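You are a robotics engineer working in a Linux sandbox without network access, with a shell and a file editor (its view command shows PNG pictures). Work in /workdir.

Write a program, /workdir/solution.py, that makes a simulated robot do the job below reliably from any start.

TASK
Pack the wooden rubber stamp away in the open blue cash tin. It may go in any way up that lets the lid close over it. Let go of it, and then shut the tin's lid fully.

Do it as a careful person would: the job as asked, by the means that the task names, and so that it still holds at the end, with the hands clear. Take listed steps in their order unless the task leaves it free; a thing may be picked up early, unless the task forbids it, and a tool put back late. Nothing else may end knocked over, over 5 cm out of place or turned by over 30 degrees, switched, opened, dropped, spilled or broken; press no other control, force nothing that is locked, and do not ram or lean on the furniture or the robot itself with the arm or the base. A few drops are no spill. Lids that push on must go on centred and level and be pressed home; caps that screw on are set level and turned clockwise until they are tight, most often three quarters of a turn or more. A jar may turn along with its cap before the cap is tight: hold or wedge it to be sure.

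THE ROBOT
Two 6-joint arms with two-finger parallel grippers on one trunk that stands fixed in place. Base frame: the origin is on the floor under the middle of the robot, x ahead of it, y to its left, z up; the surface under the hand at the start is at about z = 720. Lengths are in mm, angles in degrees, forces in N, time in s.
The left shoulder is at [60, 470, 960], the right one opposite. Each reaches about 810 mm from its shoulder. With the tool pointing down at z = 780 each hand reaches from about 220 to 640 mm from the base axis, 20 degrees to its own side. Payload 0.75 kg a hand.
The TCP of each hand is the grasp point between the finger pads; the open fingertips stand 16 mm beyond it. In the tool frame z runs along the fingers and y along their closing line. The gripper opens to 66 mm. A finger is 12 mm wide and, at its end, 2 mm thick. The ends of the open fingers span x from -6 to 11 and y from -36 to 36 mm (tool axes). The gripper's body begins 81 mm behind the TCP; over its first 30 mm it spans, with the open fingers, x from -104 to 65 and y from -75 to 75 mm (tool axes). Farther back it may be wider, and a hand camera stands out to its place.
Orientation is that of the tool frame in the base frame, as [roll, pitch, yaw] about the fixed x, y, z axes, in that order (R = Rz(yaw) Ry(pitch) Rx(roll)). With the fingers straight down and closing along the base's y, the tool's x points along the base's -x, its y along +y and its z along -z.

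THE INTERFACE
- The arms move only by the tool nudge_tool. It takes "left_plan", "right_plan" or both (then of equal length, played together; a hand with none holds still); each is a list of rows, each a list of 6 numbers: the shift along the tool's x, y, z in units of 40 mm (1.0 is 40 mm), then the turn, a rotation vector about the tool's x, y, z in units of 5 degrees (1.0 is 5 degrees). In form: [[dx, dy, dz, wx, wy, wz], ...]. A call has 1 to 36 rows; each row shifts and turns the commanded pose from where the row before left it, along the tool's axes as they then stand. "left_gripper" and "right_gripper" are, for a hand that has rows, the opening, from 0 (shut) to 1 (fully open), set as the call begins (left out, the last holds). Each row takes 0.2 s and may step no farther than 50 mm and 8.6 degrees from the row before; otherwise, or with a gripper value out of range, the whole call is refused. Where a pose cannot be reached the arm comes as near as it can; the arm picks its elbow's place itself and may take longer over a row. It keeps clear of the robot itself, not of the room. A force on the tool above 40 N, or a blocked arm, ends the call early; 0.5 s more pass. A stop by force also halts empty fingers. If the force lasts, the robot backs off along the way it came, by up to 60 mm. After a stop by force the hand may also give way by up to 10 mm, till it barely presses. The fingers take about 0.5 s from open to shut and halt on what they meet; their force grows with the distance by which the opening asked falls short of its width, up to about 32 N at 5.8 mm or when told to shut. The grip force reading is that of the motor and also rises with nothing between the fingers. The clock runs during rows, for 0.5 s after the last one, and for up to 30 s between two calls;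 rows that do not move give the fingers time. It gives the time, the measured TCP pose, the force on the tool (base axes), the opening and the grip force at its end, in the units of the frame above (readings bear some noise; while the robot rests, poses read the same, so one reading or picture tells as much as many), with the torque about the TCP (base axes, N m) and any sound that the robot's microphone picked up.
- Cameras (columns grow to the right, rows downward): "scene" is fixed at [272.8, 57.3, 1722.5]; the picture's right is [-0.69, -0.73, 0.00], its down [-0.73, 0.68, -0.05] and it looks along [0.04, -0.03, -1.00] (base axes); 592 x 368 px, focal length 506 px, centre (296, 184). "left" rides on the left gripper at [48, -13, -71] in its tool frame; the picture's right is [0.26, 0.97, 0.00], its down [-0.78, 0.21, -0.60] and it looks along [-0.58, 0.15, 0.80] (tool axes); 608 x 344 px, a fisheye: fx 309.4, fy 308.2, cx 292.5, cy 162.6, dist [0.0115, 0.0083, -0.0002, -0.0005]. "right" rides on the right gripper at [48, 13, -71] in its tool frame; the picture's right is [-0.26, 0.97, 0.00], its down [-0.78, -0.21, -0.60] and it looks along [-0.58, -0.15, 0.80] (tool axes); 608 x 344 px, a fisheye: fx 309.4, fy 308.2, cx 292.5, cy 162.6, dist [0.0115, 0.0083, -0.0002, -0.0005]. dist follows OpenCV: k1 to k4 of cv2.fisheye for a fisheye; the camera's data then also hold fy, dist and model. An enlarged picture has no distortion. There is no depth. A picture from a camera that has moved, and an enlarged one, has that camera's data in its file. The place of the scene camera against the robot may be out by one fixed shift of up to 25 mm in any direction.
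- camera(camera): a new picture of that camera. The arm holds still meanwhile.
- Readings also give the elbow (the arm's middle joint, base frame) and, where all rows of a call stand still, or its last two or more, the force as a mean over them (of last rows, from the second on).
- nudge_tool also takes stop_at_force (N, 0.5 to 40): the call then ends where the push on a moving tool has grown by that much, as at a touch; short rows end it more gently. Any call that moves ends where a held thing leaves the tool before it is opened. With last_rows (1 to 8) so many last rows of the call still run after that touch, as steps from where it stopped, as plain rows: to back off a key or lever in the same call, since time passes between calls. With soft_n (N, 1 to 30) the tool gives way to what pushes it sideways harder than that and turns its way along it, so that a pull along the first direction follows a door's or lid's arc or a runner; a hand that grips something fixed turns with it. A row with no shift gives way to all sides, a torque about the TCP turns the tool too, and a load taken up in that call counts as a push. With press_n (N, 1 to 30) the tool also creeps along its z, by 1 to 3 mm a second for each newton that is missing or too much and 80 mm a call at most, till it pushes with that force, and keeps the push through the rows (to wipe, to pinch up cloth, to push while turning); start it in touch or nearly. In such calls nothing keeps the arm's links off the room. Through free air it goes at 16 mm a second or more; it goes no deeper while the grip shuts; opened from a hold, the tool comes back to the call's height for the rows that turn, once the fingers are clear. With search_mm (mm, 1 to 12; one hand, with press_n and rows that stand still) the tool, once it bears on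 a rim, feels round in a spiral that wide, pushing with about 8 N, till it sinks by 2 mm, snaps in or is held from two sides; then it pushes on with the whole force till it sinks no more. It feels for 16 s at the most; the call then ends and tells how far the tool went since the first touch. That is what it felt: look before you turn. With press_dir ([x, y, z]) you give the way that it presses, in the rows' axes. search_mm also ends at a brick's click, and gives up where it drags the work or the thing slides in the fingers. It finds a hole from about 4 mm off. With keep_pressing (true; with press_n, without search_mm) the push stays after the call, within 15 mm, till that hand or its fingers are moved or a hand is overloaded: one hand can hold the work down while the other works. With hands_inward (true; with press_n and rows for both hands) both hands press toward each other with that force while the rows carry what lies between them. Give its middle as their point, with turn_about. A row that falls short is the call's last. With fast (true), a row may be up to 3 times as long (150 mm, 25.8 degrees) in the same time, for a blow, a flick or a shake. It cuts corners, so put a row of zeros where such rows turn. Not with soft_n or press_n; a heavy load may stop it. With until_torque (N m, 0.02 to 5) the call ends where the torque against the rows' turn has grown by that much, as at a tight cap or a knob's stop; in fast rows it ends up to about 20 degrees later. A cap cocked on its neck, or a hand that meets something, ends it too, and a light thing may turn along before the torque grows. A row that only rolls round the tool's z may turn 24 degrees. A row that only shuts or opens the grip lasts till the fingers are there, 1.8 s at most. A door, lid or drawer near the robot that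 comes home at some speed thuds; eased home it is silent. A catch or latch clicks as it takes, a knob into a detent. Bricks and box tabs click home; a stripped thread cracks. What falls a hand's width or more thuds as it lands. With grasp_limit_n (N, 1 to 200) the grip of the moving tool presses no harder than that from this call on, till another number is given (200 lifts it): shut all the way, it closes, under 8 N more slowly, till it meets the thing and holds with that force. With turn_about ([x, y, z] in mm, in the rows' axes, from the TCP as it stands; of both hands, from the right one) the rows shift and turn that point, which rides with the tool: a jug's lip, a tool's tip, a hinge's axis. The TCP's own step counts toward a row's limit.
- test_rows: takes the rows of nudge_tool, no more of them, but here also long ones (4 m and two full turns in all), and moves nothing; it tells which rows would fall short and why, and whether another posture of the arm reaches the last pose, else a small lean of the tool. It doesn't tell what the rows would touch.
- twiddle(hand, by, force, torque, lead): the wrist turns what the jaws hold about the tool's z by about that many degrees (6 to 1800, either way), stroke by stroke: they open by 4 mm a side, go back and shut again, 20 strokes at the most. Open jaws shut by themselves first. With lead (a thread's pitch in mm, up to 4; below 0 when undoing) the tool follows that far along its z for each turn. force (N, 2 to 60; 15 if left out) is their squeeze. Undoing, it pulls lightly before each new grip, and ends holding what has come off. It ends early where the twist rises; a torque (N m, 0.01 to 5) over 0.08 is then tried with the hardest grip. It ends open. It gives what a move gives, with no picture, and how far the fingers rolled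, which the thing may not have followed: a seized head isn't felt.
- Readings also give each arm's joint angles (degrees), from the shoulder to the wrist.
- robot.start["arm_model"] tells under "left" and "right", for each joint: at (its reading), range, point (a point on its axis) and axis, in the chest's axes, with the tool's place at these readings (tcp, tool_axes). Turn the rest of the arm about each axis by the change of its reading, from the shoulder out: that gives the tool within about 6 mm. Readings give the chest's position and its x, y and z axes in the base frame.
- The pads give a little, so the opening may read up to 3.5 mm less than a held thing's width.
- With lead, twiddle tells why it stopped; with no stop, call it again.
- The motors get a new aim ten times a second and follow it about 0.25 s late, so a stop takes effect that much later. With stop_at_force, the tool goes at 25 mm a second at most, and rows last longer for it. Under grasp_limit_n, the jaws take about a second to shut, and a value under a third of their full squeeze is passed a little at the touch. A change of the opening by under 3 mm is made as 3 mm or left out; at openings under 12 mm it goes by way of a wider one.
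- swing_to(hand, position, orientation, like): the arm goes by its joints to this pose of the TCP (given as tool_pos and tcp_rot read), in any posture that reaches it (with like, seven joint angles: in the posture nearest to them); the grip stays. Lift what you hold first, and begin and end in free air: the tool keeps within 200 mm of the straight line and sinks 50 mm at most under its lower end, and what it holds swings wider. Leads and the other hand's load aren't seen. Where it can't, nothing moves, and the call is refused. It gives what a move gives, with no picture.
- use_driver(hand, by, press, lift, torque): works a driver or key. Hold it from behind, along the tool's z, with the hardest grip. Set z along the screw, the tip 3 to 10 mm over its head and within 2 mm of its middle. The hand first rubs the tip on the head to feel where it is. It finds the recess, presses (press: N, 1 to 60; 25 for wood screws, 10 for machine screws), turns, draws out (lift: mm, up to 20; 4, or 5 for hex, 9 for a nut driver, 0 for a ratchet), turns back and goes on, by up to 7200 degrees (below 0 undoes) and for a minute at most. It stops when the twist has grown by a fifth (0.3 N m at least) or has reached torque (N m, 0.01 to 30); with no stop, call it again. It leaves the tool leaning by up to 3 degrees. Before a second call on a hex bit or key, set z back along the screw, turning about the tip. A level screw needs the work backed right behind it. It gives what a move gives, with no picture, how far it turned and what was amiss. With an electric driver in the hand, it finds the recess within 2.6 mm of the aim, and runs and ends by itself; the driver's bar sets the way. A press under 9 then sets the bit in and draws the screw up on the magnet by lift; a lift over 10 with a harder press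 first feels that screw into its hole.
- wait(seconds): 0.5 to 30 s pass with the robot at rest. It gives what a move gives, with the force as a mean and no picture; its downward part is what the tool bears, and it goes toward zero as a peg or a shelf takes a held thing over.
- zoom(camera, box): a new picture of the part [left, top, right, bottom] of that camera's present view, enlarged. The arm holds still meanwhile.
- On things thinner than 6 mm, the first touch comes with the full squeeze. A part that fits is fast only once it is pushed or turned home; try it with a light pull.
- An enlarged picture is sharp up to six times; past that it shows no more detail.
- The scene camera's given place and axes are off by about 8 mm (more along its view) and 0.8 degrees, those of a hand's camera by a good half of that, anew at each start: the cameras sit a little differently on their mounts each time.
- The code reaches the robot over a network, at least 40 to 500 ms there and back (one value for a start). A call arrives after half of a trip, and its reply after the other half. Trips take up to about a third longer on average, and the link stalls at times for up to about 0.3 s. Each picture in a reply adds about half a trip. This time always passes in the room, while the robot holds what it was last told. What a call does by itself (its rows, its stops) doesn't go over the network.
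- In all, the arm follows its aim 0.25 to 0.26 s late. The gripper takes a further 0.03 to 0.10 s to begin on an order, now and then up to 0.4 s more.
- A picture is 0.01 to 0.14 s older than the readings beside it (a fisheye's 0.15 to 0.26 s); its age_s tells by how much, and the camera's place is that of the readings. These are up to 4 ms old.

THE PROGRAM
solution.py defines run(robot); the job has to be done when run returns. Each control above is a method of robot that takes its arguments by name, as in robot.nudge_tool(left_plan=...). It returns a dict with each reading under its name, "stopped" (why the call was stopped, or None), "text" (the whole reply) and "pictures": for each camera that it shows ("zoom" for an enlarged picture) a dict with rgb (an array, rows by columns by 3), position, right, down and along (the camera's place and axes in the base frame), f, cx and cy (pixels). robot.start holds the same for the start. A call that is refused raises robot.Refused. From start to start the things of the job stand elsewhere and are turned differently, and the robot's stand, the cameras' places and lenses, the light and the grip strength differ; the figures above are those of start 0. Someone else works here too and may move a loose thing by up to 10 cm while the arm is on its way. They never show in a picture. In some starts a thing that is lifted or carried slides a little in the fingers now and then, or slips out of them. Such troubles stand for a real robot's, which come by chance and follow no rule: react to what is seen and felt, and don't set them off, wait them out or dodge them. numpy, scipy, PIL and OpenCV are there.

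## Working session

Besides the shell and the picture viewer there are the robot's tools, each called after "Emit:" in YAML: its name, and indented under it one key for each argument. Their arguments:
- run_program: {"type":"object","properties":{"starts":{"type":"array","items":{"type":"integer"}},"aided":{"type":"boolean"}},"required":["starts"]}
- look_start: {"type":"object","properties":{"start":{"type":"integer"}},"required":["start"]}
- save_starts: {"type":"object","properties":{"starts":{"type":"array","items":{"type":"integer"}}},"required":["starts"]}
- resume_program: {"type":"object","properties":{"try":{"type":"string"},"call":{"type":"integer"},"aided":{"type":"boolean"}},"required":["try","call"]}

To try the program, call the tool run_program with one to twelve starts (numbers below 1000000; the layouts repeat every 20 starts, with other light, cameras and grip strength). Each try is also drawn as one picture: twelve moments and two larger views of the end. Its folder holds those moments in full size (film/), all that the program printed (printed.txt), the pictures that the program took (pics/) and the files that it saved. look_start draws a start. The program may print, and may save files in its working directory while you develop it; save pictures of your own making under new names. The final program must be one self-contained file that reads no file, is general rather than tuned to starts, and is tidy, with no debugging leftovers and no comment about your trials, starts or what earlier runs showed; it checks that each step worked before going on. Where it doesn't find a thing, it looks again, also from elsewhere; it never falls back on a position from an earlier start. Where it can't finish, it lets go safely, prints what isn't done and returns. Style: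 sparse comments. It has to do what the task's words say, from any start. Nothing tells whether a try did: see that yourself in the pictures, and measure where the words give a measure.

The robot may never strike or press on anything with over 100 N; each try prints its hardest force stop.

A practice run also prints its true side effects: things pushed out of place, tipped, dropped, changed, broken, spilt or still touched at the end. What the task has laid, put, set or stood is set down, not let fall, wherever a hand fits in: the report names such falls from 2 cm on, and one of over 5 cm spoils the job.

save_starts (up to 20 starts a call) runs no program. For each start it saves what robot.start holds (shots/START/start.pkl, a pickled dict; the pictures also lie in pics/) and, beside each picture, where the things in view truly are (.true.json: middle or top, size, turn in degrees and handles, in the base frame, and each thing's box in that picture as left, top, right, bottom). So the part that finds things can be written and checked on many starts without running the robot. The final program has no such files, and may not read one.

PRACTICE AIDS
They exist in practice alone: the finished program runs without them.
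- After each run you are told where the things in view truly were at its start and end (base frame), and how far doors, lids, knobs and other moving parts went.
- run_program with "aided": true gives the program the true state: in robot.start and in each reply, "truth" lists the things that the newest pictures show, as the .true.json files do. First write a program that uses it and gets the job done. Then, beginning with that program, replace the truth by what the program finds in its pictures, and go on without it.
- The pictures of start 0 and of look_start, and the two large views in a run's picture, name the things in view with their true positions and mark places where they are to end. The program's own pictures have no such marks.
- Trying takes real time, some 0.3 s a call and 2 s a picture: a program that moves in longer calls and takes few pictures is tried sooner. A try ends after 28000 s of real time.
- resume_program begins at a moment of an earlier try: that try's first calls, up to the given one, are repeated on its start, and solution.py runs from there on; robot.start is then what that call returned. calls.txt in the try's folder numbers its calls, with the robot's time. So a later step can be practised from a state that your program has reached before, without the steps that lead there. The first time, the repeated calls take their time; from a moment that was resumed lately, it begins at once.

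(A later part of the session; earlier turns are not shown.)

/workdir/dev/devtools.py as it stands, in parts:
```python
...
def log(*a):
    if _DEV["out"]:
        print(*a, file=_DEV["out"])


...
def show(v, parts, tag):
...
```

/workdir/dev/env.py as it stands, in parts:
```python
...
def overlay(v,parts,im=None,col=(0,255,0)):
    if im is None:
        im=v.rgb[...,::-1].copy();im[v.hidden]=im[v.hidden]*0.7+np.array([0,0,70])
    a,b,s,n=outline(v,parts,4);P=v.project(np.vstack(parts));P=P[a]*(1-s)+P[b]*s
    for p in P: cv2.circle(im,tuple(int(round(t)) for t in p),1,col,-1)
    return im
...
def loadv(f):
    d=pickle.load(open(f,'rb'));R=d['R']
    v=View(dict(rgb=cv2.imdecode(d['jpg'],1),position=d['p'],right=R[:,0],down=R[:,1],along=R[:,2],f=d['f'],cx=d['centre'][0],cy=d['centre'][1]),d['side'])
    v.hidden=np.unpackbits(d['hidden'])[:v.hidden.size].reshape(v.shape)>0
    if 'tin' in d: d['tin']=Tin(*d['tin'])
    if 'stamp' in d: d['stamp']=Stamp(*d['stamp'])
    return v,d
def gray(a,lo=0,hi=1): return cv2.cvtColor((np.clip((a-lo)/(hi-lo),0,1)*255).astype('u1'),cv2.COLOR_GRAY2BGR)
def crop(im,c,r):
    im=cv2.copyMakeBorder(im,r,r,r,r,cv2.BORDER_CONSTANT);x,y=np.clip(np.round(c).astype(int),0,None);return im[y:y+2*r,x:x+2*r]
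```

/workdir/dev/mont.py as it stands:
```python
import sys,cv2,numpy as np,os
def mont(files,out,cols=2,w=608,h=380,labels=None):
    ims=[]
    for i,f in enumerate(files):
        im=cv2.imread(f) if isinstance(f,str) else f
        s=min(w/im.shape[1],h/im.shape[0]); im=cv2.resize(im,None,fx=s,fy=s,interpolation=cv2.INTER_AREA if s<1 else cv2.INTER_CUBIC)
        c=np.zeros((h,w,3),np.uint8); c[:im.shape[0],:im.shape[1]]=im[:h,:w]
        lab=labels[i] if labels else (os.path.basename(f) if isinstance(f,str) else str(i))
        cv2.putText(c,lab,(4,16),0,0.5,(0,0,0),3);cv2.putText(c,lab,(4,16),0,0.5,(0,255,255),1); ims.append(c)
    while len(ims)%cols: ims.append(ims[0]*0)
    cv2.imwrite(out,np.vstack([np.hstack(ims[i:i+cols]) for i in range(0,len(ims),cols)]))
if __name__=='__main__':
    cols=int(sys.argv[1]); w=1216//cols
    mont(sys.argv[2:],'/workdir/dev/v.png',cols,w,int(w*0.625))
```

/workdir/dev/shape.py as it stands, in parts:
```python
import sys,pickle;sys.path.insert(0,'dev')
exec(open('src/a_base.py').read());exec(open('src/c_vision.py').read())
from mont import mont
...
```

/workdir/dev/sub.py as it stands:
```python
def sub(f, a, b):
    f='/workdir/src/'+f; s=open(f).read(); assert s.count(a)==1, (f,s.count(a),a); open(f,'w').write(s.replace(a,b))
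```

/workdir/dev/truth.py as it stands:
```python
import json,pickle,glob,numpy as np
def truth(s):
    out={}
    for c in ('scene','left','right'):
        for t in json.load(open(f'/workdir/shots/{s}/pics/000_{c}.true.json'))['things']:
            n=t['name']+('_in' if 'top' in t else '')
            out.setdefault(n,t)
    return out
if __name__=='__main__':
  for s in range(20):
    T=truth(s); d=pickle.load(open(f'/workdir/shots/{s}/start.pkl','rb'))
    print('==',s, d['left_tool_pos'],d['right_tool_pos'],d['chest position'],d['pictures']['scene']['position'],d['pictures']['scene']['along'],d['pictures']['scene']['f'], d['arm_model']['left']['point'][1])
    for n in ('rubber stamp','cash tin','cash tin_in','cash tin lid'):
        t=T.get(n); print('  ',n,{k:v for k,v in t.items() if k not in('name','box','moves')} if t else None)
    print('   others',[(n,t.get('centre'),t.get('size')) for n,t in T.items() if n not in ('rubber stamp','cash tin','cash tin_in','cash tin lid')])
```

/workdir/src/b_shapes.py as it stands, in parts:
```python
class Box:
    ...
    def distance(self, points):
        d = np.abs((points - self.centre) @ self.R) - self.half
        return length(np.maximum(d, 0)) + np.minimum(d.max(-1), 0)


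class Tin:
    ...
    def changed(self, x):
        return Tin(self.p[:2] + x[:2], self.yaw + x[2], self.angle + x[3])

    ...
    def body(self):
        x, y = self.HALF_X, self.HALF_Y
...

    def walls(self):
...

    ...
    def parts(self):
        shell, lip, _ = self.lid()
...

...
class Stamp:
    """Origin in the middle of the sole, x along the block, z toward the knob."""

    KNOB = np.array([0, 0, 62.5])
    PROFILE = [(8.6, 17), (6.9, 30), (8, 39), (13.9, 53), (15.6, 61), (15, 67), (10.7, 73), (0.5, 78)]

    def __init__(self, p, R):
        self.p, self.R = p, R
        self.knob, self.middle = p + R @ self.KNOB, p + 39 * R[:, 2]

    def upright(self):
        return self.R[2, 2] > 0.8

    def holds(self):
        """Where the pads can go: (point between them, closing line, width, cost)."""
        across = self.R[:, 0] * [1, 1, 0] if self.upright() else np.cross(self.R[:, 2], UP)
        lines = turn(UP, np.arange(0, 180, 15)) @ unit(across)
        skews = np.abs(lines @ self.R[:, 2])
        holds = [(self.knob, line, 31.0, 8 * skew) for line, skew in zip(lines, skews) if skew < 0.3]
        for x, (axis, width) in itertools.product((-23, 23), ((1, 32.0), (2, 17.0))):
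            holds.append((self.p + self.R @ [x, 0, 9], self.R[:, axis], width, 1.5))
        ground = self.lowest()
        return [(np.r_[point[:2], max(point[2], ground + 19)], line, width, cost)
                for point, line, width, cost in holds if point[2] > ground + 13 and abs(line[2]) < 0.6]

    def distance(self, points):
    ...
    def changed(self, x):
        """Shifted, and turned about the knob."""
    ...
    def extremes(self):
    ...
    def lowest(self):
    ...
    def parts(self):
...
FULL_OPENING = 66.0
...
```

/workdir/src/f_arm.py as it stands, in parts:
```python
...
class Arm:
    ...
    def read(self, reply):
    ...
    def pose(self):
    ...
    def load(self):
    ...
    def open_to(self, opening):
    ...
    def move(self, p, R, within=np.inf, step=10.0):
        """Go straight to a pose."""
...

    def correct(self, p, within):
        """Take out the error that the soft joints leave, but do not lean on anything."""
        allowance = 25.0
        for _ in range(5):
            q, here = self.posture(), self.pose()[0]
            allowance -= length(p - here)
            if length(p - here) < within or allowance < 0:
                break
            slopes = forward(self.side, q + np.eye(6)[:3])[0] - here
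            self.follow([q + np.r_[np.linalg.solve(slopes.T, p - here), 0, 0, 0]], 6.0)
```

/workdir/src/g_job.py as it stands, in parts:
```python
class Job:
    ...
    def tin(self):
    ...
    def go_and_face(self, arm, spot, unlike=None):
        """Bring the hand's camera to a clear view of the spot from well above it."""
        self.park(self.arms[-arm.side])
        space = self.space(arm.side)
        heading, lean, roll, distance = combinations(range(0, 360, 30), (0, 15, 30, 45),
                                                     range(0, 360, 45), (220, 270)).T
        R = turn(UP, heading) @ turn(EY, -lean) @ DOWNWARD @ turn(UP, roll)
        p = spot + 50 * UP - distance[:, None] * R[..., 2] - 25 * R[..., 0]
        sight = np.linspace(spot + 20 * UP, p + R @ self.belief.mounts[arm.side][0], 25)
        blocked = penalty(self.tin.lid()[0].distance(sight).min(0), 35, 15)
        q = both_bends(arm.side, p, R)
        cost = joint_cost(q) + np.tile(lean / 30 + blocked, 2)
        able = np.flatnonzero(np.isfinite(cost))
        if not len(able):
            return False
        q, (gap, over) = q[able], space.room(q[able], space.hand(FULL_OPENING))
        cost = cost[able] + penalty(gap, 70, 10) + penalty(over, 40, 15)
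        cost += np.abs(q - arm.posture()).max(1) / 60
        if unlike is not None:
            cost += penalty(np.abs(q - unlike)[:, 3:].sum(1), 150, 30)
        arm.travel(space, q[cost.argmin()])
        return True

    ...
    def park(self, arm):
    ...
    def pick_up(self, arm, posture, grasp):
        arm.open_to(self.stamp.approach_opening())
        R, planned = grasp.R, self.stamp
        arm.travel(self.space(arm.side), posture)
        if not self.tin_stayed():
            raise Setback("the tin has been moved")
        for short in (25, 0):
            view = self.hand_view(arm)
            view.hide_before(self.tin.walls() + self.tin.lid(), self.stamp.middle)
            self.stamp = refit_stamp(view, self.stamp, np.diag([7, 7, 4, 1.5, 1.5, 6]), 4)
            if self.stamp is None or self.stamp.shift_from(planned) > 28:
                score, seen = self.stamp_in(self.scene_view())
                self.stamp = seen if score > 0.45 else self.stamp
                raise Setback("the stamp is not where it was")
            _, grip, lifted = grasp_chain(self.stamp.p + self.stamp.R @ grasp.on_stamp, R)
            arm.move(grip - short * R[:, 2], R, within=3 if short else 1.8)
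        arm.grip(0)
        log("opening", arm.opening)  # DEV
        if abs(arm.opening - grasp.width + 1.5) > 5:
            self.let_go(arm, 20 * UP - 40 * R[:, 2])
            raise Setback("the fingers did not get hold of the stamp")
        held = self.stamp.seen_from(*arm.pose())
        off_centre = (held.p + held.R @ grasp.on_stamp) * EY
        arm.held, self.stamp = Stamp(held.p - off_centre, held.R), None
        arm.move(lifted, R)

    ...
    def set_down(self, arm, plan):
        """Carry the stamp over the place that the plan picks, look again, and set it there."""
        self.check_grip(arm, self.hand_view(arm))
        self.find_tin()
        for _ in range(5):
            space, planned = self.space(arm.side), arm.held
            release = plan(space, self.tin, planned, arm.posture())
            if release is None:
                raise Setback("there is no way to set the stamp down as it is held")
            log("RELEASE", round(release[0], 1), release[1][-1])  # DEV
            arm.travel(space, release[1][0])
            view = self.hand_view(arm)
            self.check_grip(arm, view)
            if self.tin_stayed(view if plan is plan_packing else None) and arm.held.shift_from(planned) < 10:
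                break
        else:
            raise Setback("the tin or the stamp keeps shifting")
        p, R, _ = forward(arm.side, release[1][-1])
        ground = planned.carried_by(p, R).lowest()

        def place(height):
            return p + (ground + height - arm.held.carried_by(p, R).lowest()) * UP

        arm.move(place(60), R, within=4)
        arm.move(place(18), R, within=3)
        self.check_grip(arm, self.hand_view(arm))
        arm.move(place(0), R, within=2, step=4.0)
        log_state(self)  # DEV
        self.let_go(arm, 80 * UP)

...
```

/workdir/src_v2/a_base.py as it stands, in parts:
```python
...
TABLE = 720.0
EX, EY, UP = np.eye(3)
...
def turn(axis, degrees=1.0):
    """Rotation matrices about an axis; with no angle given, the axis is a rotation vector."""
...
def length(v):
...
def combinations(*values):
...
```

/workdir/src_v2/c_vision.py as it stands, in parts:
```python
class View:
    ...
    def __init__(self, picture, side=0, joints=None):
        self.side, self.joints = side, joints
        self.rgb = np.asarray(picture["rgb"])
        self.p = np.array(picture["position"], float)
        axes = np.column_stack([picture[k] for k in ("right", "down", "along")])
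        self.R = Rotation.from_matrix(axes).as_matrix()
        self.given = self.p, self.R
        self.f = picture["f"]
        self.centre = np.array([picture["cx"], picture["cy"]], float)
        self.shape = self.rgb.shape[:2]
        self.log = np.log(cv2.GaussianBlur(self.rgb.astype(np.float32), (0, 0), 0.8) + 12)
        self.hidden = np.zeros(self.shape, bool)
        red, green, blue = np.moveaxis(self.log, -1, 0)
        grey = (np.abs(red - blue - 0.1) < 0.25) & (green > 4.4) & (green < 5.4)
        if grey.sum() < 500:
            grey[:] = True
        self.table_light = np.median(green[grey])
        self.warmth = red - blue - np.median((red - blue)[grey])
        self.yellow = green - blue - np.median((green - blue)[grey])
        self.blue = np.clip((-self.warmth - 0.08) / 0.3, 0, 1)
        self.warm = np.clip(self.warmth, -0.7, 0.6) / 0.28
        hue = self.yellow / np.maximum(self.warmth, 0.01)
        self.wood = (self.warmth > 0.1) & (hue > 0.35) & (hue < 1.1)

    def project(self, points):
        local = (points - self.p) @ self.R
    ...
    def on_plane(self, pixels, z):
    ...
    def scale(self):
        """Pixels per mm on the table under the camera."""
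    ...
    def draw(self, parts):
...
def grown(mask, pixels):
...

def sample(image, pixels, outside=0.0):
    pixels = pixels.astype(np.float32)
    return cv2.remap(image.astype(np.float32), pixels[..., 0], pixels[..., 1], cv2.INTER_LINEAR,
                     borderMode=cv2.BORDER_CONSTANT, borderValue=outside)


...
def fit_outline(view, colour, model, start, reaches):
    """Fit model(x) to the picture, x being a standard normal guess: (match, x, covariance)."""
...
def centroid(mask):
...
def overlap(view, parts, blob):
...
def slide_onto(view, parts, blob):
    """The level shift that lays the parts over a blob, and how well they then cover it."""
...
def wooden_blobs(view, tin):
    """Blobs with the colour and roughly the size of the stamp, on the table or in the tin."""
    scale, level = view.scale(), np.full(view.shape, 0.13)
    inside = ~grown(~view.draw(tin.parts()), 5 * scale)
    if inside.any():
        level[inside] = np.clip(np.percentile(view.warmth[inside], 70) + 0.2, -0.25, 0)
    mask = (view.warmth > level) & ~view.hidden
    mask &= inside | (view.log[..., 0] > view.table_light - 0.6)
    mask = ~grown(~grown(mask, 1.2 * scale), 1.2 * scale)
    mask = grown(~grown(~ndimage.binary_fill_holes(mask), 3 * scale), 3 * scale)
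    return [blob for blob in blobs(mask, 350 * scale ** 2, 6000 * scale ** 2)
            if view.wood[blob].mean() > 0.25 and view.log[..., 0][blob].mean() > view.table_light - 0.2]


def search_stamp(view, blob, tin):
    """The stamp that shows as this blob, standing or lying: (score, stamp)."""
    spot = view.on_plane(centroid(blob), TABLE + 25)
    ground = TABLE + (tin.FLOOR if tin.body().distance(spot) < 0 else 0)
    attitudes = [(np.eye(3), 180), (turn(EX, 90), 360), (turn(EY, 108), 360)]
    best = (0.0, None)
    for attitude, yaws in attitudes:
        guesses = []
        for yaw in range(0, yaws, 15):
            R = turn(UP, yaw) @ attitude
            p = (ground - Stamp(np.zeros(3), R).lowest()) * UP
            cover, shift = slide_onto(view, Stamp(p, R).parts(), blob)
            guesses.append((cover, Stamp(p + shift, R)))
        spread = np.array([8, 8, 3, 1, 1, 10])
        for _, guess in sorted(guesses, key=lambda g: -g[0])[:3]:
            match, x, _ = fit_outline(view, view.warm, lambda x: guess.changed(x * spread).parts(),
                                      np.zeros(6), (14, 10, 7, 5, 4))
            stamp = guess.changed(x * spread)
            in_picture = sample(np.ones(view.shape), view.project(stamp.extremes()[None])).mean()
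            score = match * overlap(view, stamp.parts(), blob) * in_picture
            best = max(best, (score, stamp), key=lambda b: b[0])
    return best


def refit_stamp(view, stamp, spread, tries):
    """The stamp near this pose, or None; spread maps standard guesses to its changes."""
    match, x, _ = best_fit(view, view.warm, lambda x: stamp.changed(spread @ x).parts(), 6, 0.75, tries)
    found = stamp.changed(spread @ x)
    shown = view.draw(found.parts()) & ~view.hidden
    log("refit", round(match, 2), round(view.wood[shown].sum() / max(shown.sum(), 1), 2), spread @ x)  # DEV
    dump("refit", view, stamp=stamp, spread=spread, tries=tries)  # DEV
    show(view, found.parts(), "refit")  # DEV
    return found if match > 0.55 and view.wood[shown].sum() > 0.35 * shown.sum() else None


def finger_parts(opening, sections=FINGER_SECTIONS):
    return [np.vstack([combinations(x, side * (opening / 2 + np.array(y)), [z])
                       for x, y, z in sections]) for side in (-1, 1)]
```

View /workdir/dev/v.png

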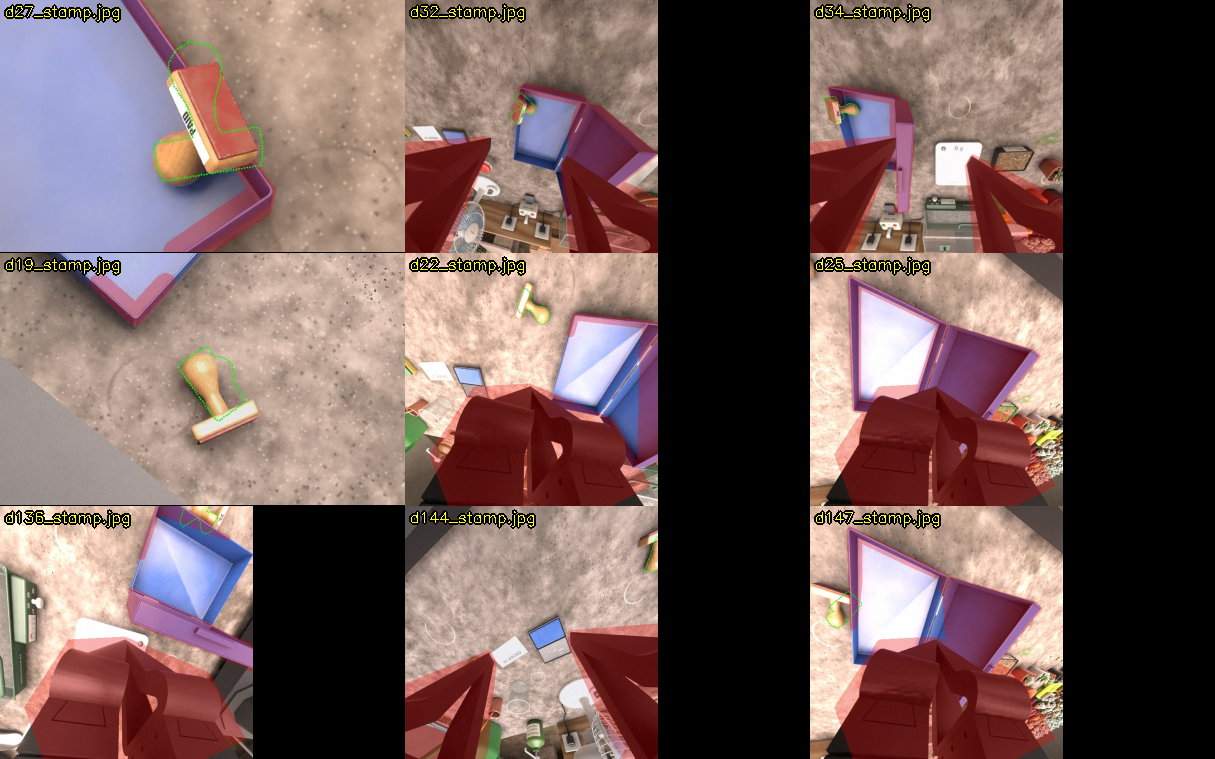

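```bash
cd /workdir && cat dev/t3.py; grep -E "STATE|TRUTH" runs/023_start123/out.txt | sed -n 3,4p | cut -c1-160; grep -E "TRUTH" runs/023_start120/out.txt | uniq | cut -c1-160;  grep -E "TRUTH" runs/023_start126/out.txt | uniq | cut -c1-160; cat > dev/t.py <<'EOF'
exec(open('/workdir/dev/env.py').read())
fs=[f for f in sorted(glob.glob('runs/023_start126/v*_search.pkl'),key=lambda f:int(f.split('/v')[1].split('_')[0]))]
ims=[];last=None
for f in fs:
    v,d=loadv(f);c=centroid(d['blob']);spot=v.on_plane(c,740)
    if v.side==0 and length(spot-d['tin'].p)<300 and (last is None or length(spot-last)>6) or f==fs[4]:
        last=spot;print(f,spot)
        r=110 if not v.side else 60
        ims+=[cv2.resize(crop(i,c,r),(200,200)) for i in (v.rgb[...,::-1].copy(),gray(v.warmth,-.3,.5),gray(1.*(v.warmth>.13)),gray(v.log[...,1]-v.table_light,-.6,.6),gray(v.warmth-v.yellow,-.3,.7),gray(1.*d['blob']))]
cv2.imwrite('dev/v.png',np.vstack([np.hstack(ims[k:k+6]) for k in range(0,len(ims),6)][:6]))
EOF
python3 dev/t.py
```

```text
exec(open('dev/env.py').read())
from multiprocessing import Pool
def one(f):
    v,d=loadv(f);name=f.split('/',1)[1][:-4].replace('start','')
    if 'stamp' in d:
        st=d['stamp'];sp=d['spread']
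        m,x,_=best_fit(v,v.warm,lambda x:st.changed(sp@x).parts(),6,.75,d['tries']);s2=st.changed(sp@x)
        sh=v.draw(s2.parts())&~v.hidden
        s3=st.changed(np.r_[v.R[:,0]*60,0,0,0]);m3,x3,_=best_fit(v,v.warm,lambda x:s3.changed(sp@x).parts(),6,.75,4);sh3=v.draw(s3.changed(sp@x3).parts())&~v.hidden
        return 'R',name,m,f'wood {v.wood[sh].mean():.2f} {sp@x} false {m3:.2f} {v.wood[sh3].sum()/max(sh3.sum(),1):.2f}',crop(overlay(v,s2.parts()),v.project(s2.middle),int(52*v.f/length(s2.middle-v.p))+25)
    B=wooden_blobs(v,d['tin']);c=centroid(d['blob']);spot=v.on_plane(c,750)
    b=min(B,default=None,key=lambda b:length(centroid(b)-c))
    if b is None or length(centroid(b)-c)>40*v.scale(): return 'S',name,0,f'noblob {spot[:2]}',crop(v.rgb[...,::-1],c,int(70*v.scale()))
    m,st=search_stamp(v,b,d['tin'])
    return 'S',name,m,f'side {v.side} wood {v.wood[b].mean():.2f} light {v.log[...,0][b].mean()-v.table_light:.2f} iou {overlap(v,st.parts(),b):.2f} {st.middle} {st.R[2]}',crop(overlay(v,st.parts()),c,int(70*v.scale()))
F=sorted(f for p in sys.argv[1:] for f in glob.glob(p+'/v*.pkl') if int(f.split('/v')[-1][:2])<14)
with Pool(8) as P: R=P.map(one,F)
ims=[];labs=[]
for k in 'RS':
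    r=sorted([x for x in R if x[0]==k],key=lambda x:x[2])
    print(k,len(r),np.percentile([x[2] for x in r],[10,30,50,70,90]).round(2).tolist())
    n=8 if k=='R' else 22
    for x in r[:n]: print(' ',x[1],round(x[2],2),x[3])
    r=[x for x in r if x[2]>0][:6 if k=='R' else 12]
    ims+=[x[4] for x in r];labs+=[f'{x[1][:11]} {x[2]:.2f}' for x in r]
print('false max',sorted([x[3].split('false')[1] for x in R if x[0]=='R'])[-4:], 'wood min',sorted([x[3][5:9] for x in R if x[0]=='R'])[:4])
mont(ims,'dev/v.png',6,200,200,labs)
STATE tin [422.5  43.1] 239.1 104.7 stamp (array([ 669.2, -110.2,  734.1]), [0.97, -0.22, 0.02], 77) packed False cpu 5
TRUTH tin [426.0, 38.0, 724.0] -122.0 105.0 stamp [669.0, -119.0, 736.0] 76.0 89 [719.0, 752.0]
TRUTH tin [455.0, 37.0, 724.0] 170.0 105.0 stamp [307.0, -163.0, 759.0] 97.0 0 [720.0, 798.0]
TRUTH tin [455.0, 37.0, 724.0] 170.0 105.0 stamp [391.0, -68.0, 736.0] -134.0 89 [719.0, 752.0]
TRUTH tin [455.0, 37.0, 724.0] 170.0 105.0 stamp [374.0, -14.0, 759.0] -20.0 153 [714.0, 803.0]
TRUTH tin [455.0, 37.0, 724.0] 170.0 105.0 stamp [374.0, -13.0, 759.0] -23.0 153 [714.0, 804.0]
TRUTH tin [455.0, 37.0, 724.0] 170.0 105.0 stamp [371.0, -13.0, 759.0] -30.0 153 [712.0, 805.0]
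TRUTH tin [455.0, 37.0, 724.0] 170.0 105.0 stamp [372.0, -13.0, 759.0] -32.0 153 [712.0, 806.0]
TRUTH tin [409.0, 177.0, 724.0] 176.0 105.0 stamp [262.0, -58.0, 759.0] 0.0 0 [720.0, 798.0]
TRUTH tin [409.0, 177.0, 724.0] 176.0 105.0 stamp [275.0, 12.0, 736.0] -28.0 89 [719.0, 752.0]
TRUTH tin [409.0, 177.0, 724.0] 176.0 105.0 stamp [475.0, 10.0, 742.0] -129.0 108 [701.0, 784.0]
TRUTH tin [409.0, 177.0, 724.0] 176.0 105.0 stamp [410.0, 56.0, 736.0] -95.0 89 [719.0, 752.0]
TRUTH tin [409.0, 177.0, 724.0] 176.0 105.0 stamp [463.0, 181.0, 742.0] -78.0 85 [723.0, 762.0]
runs/023_start126/v01_search.pkl [255.4 -63.  740. ]
runs/023_start126/v05_search.pkl [275.6  15.6 740. ]
runs/023_start126/v08_search.pkl [269.9  10.8 740. ]
runs/023_start126/v16_search.pkl [275.6  15.5 740. ]
runs/023_start126/v30_search.pkl [460.8 -11.4 740. ]
runs/023_start126/v47_search.pkl [422.1  46.4 740. ]
```

View /workdir/dev/v.png

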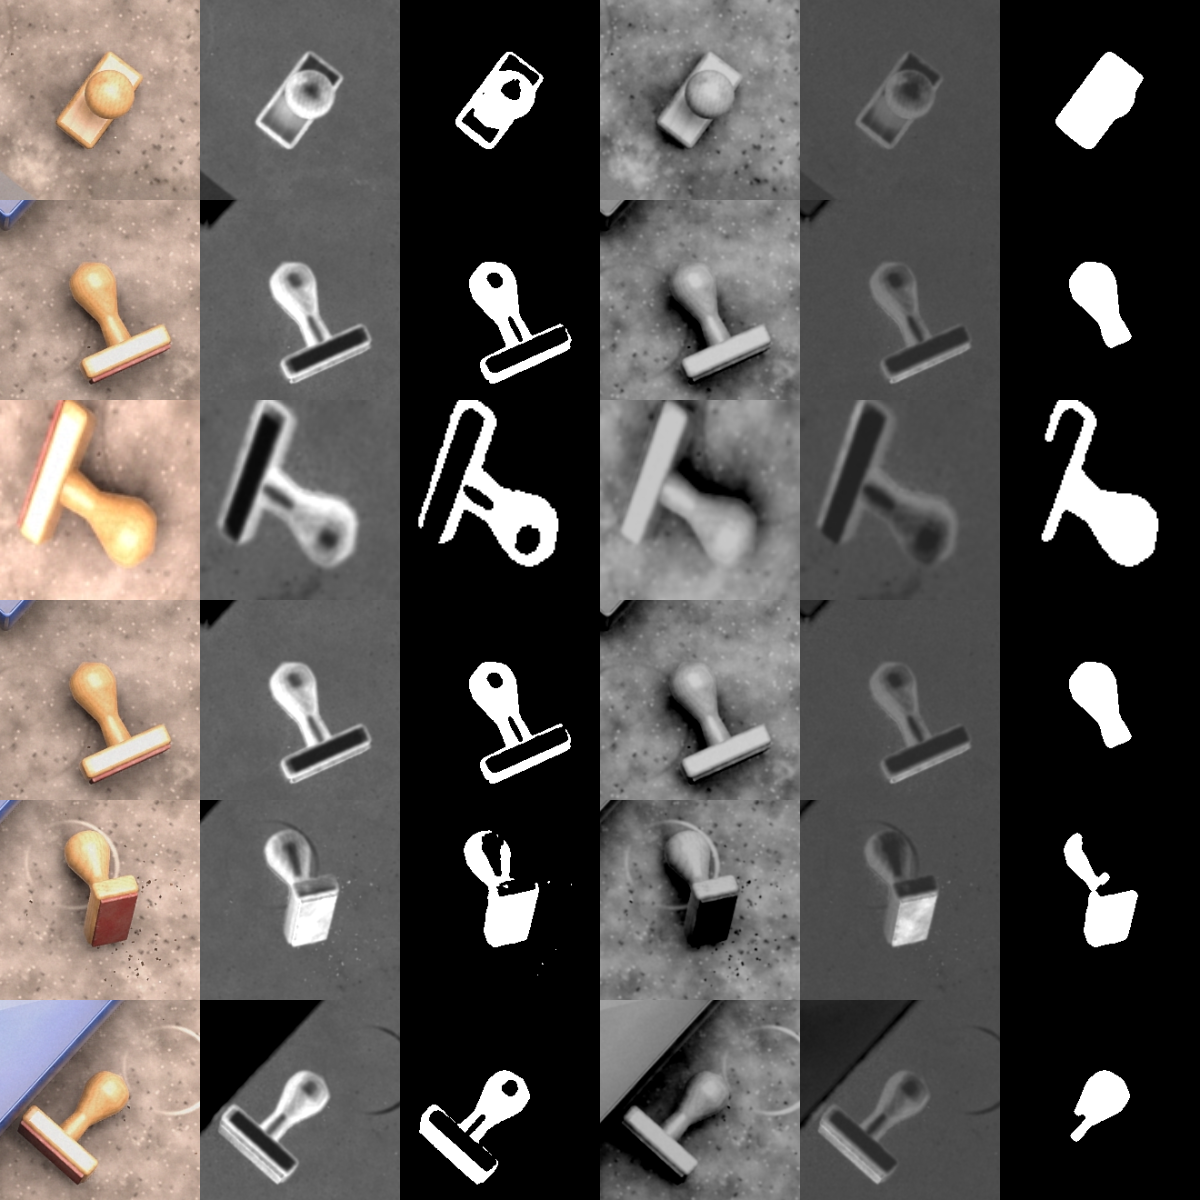

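```bash
cd /workdir && python3 - <<'EOF'
exec(open('dev/sub.py').read())
f='c_vision.py'
sub(f,'''def sample(image''','''def shrunk(mask, pixels):
    return ~grown(~mask, pixels)


def sample(image''')
sub(f,'''    inside = ~grown(~view.draw(tin.parts()), 5 * scale)
''','''    inside = shrunk(view.draw(tin.parts()), 5 * scale)
''')
sub(f,'''    mask = ~grown(~grown(mask, 1.2 * scale), 1.2 * scale)
    mask = grown(~grown(~ndimage.binary_fill_holes(mask), 3 * scale), 3 * scale)
''','''    mask = shrunk(grown(mask, 1.2 * scale), 1.2 * scale)
    mask = ndimage.binary_propagation(shrunk(mask, 1.5 * scale), mask=mask)
    glare = (view.log[..., 1] > view.table_light + 0.15) & (view.blue < 0.6) & ~view.hidden
    mask |= glare & shrunk(grown(mask, 15 * scale), 15 * scale)
    mask = grown(shrunk(ndimage.binary_fill_holes(mask), 3 * scale), 3 * scale)
''')
s=open('src/'+f).read()
a=s.index('def search_stamp');b=s.index('def refit_stamp')
s=s[:a]+'''def search_stamp(view, blob, tin):
    """The stamp that shows as this blob, standing, lying or propped on the tin: (score, stamp)."""
    spot = view.on_plane(centroid(blob), TABLE + 25)
    ground = TABLE + (tin.FLOOR if tin.body().distance(spot) < 0 else 0)
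    best = max((place_stamp(view, blob, R, ground) for R in Stamp.RESTING), key=lambda b: b[0])
    if best[0] < 0.6 and min(wall.distance(spot) for wall in tin.walls()) < 50:
        for tilt, roll in combinations((30, 60, 120, 150), (0, 45, 90, 135)):
            score, stamp = place_stamp(view, blob, turn(EX, tilt) @ turn(UP, roll), ground)
            best = max(best, (0.8 * score, stamp), key=lambda b: b[0])
    return best


def place_stamp(view, blob, attitude, ground):
    """The stamp in about this attitude, at the place and heading that suit the blob best."""
    guesses, best = [], (0.0, None)
    for R in turn(UP, np.arange(0, 360, 15)) @ attitude:
        p = (ground - Stamp(np.zeros(3), R).lowest()) * UP
        cover, shift = slide_onto(view, Stamp(p, R).parts(), blob)
        guesses.append((cover * sole_fits(view, Stamp(p + shift, R), blob), Stamp(p + shift, R)))
    for _, guess in sorted(guesses, key=lambda g: -g[0])[:4]:
        spread = np.r_[8, 8, 3, [1 if guess.resting() else 12] * 2, 10]
        match, x, _ = fit_outline(view, view.warm, lambda x: guess.changed(x * spread).parts(),
                                  np.zeros(6), (14, 10, 7, 5, 4))
        stamp = guess.changed(x * spread)
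        in_picture = sample(np.ones(view.shape), view.project(stamp.extremes()[None])).mean()
        score = match * overlap(view, stamp.parts(), blob) * sole_fits(view, stamp, blob) * in_picture
        best = max(best, (score, stamp), key=lambda b: b[0])
    return best


def sole_fits(view, stamp, blob):
    """One, less the share of the blob that is red where the rubber sole cannot show."""
    red = view.red & blob
    if (view.p - stamp.p) @ stamp.R[:, 2] < 0:
        red &= ~view.draw(stamp.parts()[:1])
    return 1 - red.sum() / blob.sum()


'''+s[b:]
open('src/'+f,'w').write(s)
sub(f,'''(hue < 1.1)
''','''(hue < 1.1)
        self.red = (self.warmth > 0.3) & (hue < 0.2)
''')
f='b_shapes.py'
sub(f,'''(0.5, 78)]
''','''(0.5, 78)]
    RESTING = np.array([np.eye(3), turn(EX, 90), turn(EY, 108)])
''')
sub(f,'''    def holds(self):
''','''    def resting(self):
        """Whether it stands, or lies on a side or an end of its block."""
        up = np.r_[np.abs(self.R[2, :2]), self.R[2, 2]]
        return ((self.RESTING[:, 2] * [-1, 1, 1]) @ up).max() > 0.98

    def holds(self):
''')
f='g_job.py'
sub(f,'''            self.stamp = refit_stamp(view, self.stamp, np.diag([7, 7, 4, 1.5, 1.5, 6]), 4)
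''','''            tilt = 1.5 if self.stamp.resting() else 8
            self.stamp = refit_stamp(view, self.stamp, np.diag([7, 7, 4, tilt, tilt, 6]), 4)
''')
sub(f,'''            arm.move(grip - short * R[:, 2], R, within=3 if short else 1.8)
''','''            if short or self.stamp.upright():
                arm.move(grip - short * R[:, 2], R, within=3 if short else 1.8)
            else:
                arm.alight(grip, R, rise=3)
''')
sub(f,'arm.move(place(0), R, within=2, step=4.0)','arm.alight(place(0), R)')
sub(f,'''        self.park(self.arms[-arm.side])
        space''','''        self.park(self.arms[-arm.side])
        arm.open_to(FULL_OPENING)
        space''')
sub('f_arm.py','''    def correct(self''','''    def alight(self, p, R, rise=0.0):
        """Go slowly down to a pose, or as far as the ground allows, and then up a little."""
        self.move(p, R, step=4.0)
        self.correct(np.r_[p[:2], max(p[2], self.pose()[0][2] + rise)], 2)

    def correct(self''')
EOF
cat > dev/t5.py <<'EOF'
exec(open('dev/env.py').read())
import re
from multiprocessing import Pool
def cases(d):
    L=open(d+'/out.txt').read().splitlines();n=0;out=[];pend=[]
    for l in L:
        if l.startswith(('refit','stamp?')):
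            n+=1
            if l[0]=='s': pend.append(n)
        if l.startswith('PLAN'): pend=[]
        m=re.match(r'TRUTH .* stamp (\[.*?\]) (\S+) (\S+)',l)
        if m: out+=[(f'{d}/v{k:02d}_search.pkl',eval(m[1]),float(m[3])) for k in pend];pend=[]
    return out
def one(c):
    f,mid,tilt=c;v,d=loadv(f);name=f.split('/',1)[1][:-11].replace('start','')
    B=wooden_blobs(v,d['tin']);c=centroid(d['blob']);spot=v.on_plane(c,mid[2]);true=length(spot-mid)<45
    b=min(B,default=None,key=lambda b:length(centroid(b)-c))
    if b is None or length(centroid(b)-c)>40*v.scale(): return true,name,0,f'side {v.side} noblob {spot[:2]}',crop(v.rgb[...,::-1],c,int(70*v.scale())),0
    t=time.time();m,st=search_stamp(v,b,d['tin']);t=time.time()-t
    if st is None: return true,name,0,'none',crop(v.rgb[...,::-1],c,50),0
    dt=np.degrees(np.arccos(st.R[2,2]))-tilt
    return true,name,m,f'side {v.side} iou {overlap(v,st.parts(),b):.2f} sole {sole_fits(v,st,b):.2f} {st.middle-mid} dtilt {dt:.0f} {t:.1f}s',crop(overlay(v,st.parts()),c,int(70*v.scale())),abs(dt)
C=[]
for p in sys.argv[1:]:
    for d in sorted(glob.glob(p)):
        seen=set()
        for c in cases(d):
            v=pickle.load(open(c[0],'rb'));key=(v['side'],tuple((v['p']/40).round()),tuple((centroid(v['blob'])/40).round()),tuple((np.array(c[1])/20).round()),tuple((v['centre']/60).round()))
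            if key not in seen: seen.add(key);C.append(c)
with Pool(2) as P: R=P.map(one,C)
T=sorted([x for x in R if x[0]],key=lambda x:x[2]);F=sorted([x for x in R if not x[0]],key=lambda x:-x[2])
print('true',len(T),np.percentile([x[2] for x in T],[10,30,50,70,90]).round(2).tolist())
for x in T[:16]+[x for x in T[16:] if x[5]>12]: print(' ',x[1],round(x[2],2),x[3])
print('false',len(F),[(x[1],round(x[2],2)) for x in F[:4]])
S=T[:21]+F[:3];mont([x[4] for x in S],'dev/v.png',6,200,200,[f'{x[1][4:]} {x[2]:.2f}' for x in S])
EOF
timeout 570 python3 dev/t5.py 'runs/023_*' 'runs/017_*'
```

```text
true 72 [0.39, 0.63, 0.75, 0.83, 0.93]
  023_126/v08 0 side -1 noblob [270.   10.1]
  023_126/v50 0 side -1 noblob [372.2  58.2]
  023_126/v70 0 side -1 noblob [373.3  47.3]
  023_126/v10 0.06 side -1 iou 0.87 sole 1.00 [-13.4  17.7   0.2] dtilt 1 0.3s
  023_126/v39 0.16 side -1 iou 0.48 sole 1.00 [  1.7 -10.5  -5.2] dtilt -18 0.3s
  023_126/v55 0.21 side -1 iou 0.47 sole 1.00 [ 0.7 10.5 22.4] dtilt -89 2.2s
  023_126/v83 0.29 side -1 iou 0.49 sole 1.00 [15.  -8.8 23.3] dtilt -89 2.0s
  023_126/v34 0.39 side -1 iou 0.52 sole 1.00 [-1.6 -6.7 -0.9] dtilt 0 0.3s
  023_126/v13 0.42 side -1 iou 0.91 sole 1.00 [-4.4  3.2  7.3] dtilt 19 0.3s
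  023_126/v99 0.43 side -1 iou 0.64 sole 1.00 [ 0.1 -7.2 -0.8] dtilt 1 2.1s
  023_126/v89 0.46 side -1 iou 0.65 sole 1.00 [-0.5 -5.  -0.2] dtilt 1 2.1s
  023_126/v105 0.47 side -1 iou 0.88 sole 1.00 [-15.6   0.9   9.3] dtilt 33 2.1s
  023_126/v60 0.48 side -1 iou 0.95 sole 1.00 [18.7 11.9 17.5] dtilt 64 2.1s
  023_126/v61 0.48 side -1 iou 0.95 sole 1.00 [18.7 11.9 17.5] dtilt 64 2.1s
  023_126/v66 0.49 side 1 iou 0.91 sole 1.00 [ 4.9 -6.  -1.2] dtilt 1 0.3s
  023_126/v67 0.49 side 1 iou 0.91 sole 1.00 [ 4.9 -6.  -1.2] dtilt 1 0.3s
false 40 [('023_120/v86', np.float64(0.5)), ('023_126/v18', np.float64(0.46)), ('023_126/v11', np.float64(0.44)), ('023_126/v40', np.float64(0.44))]
```

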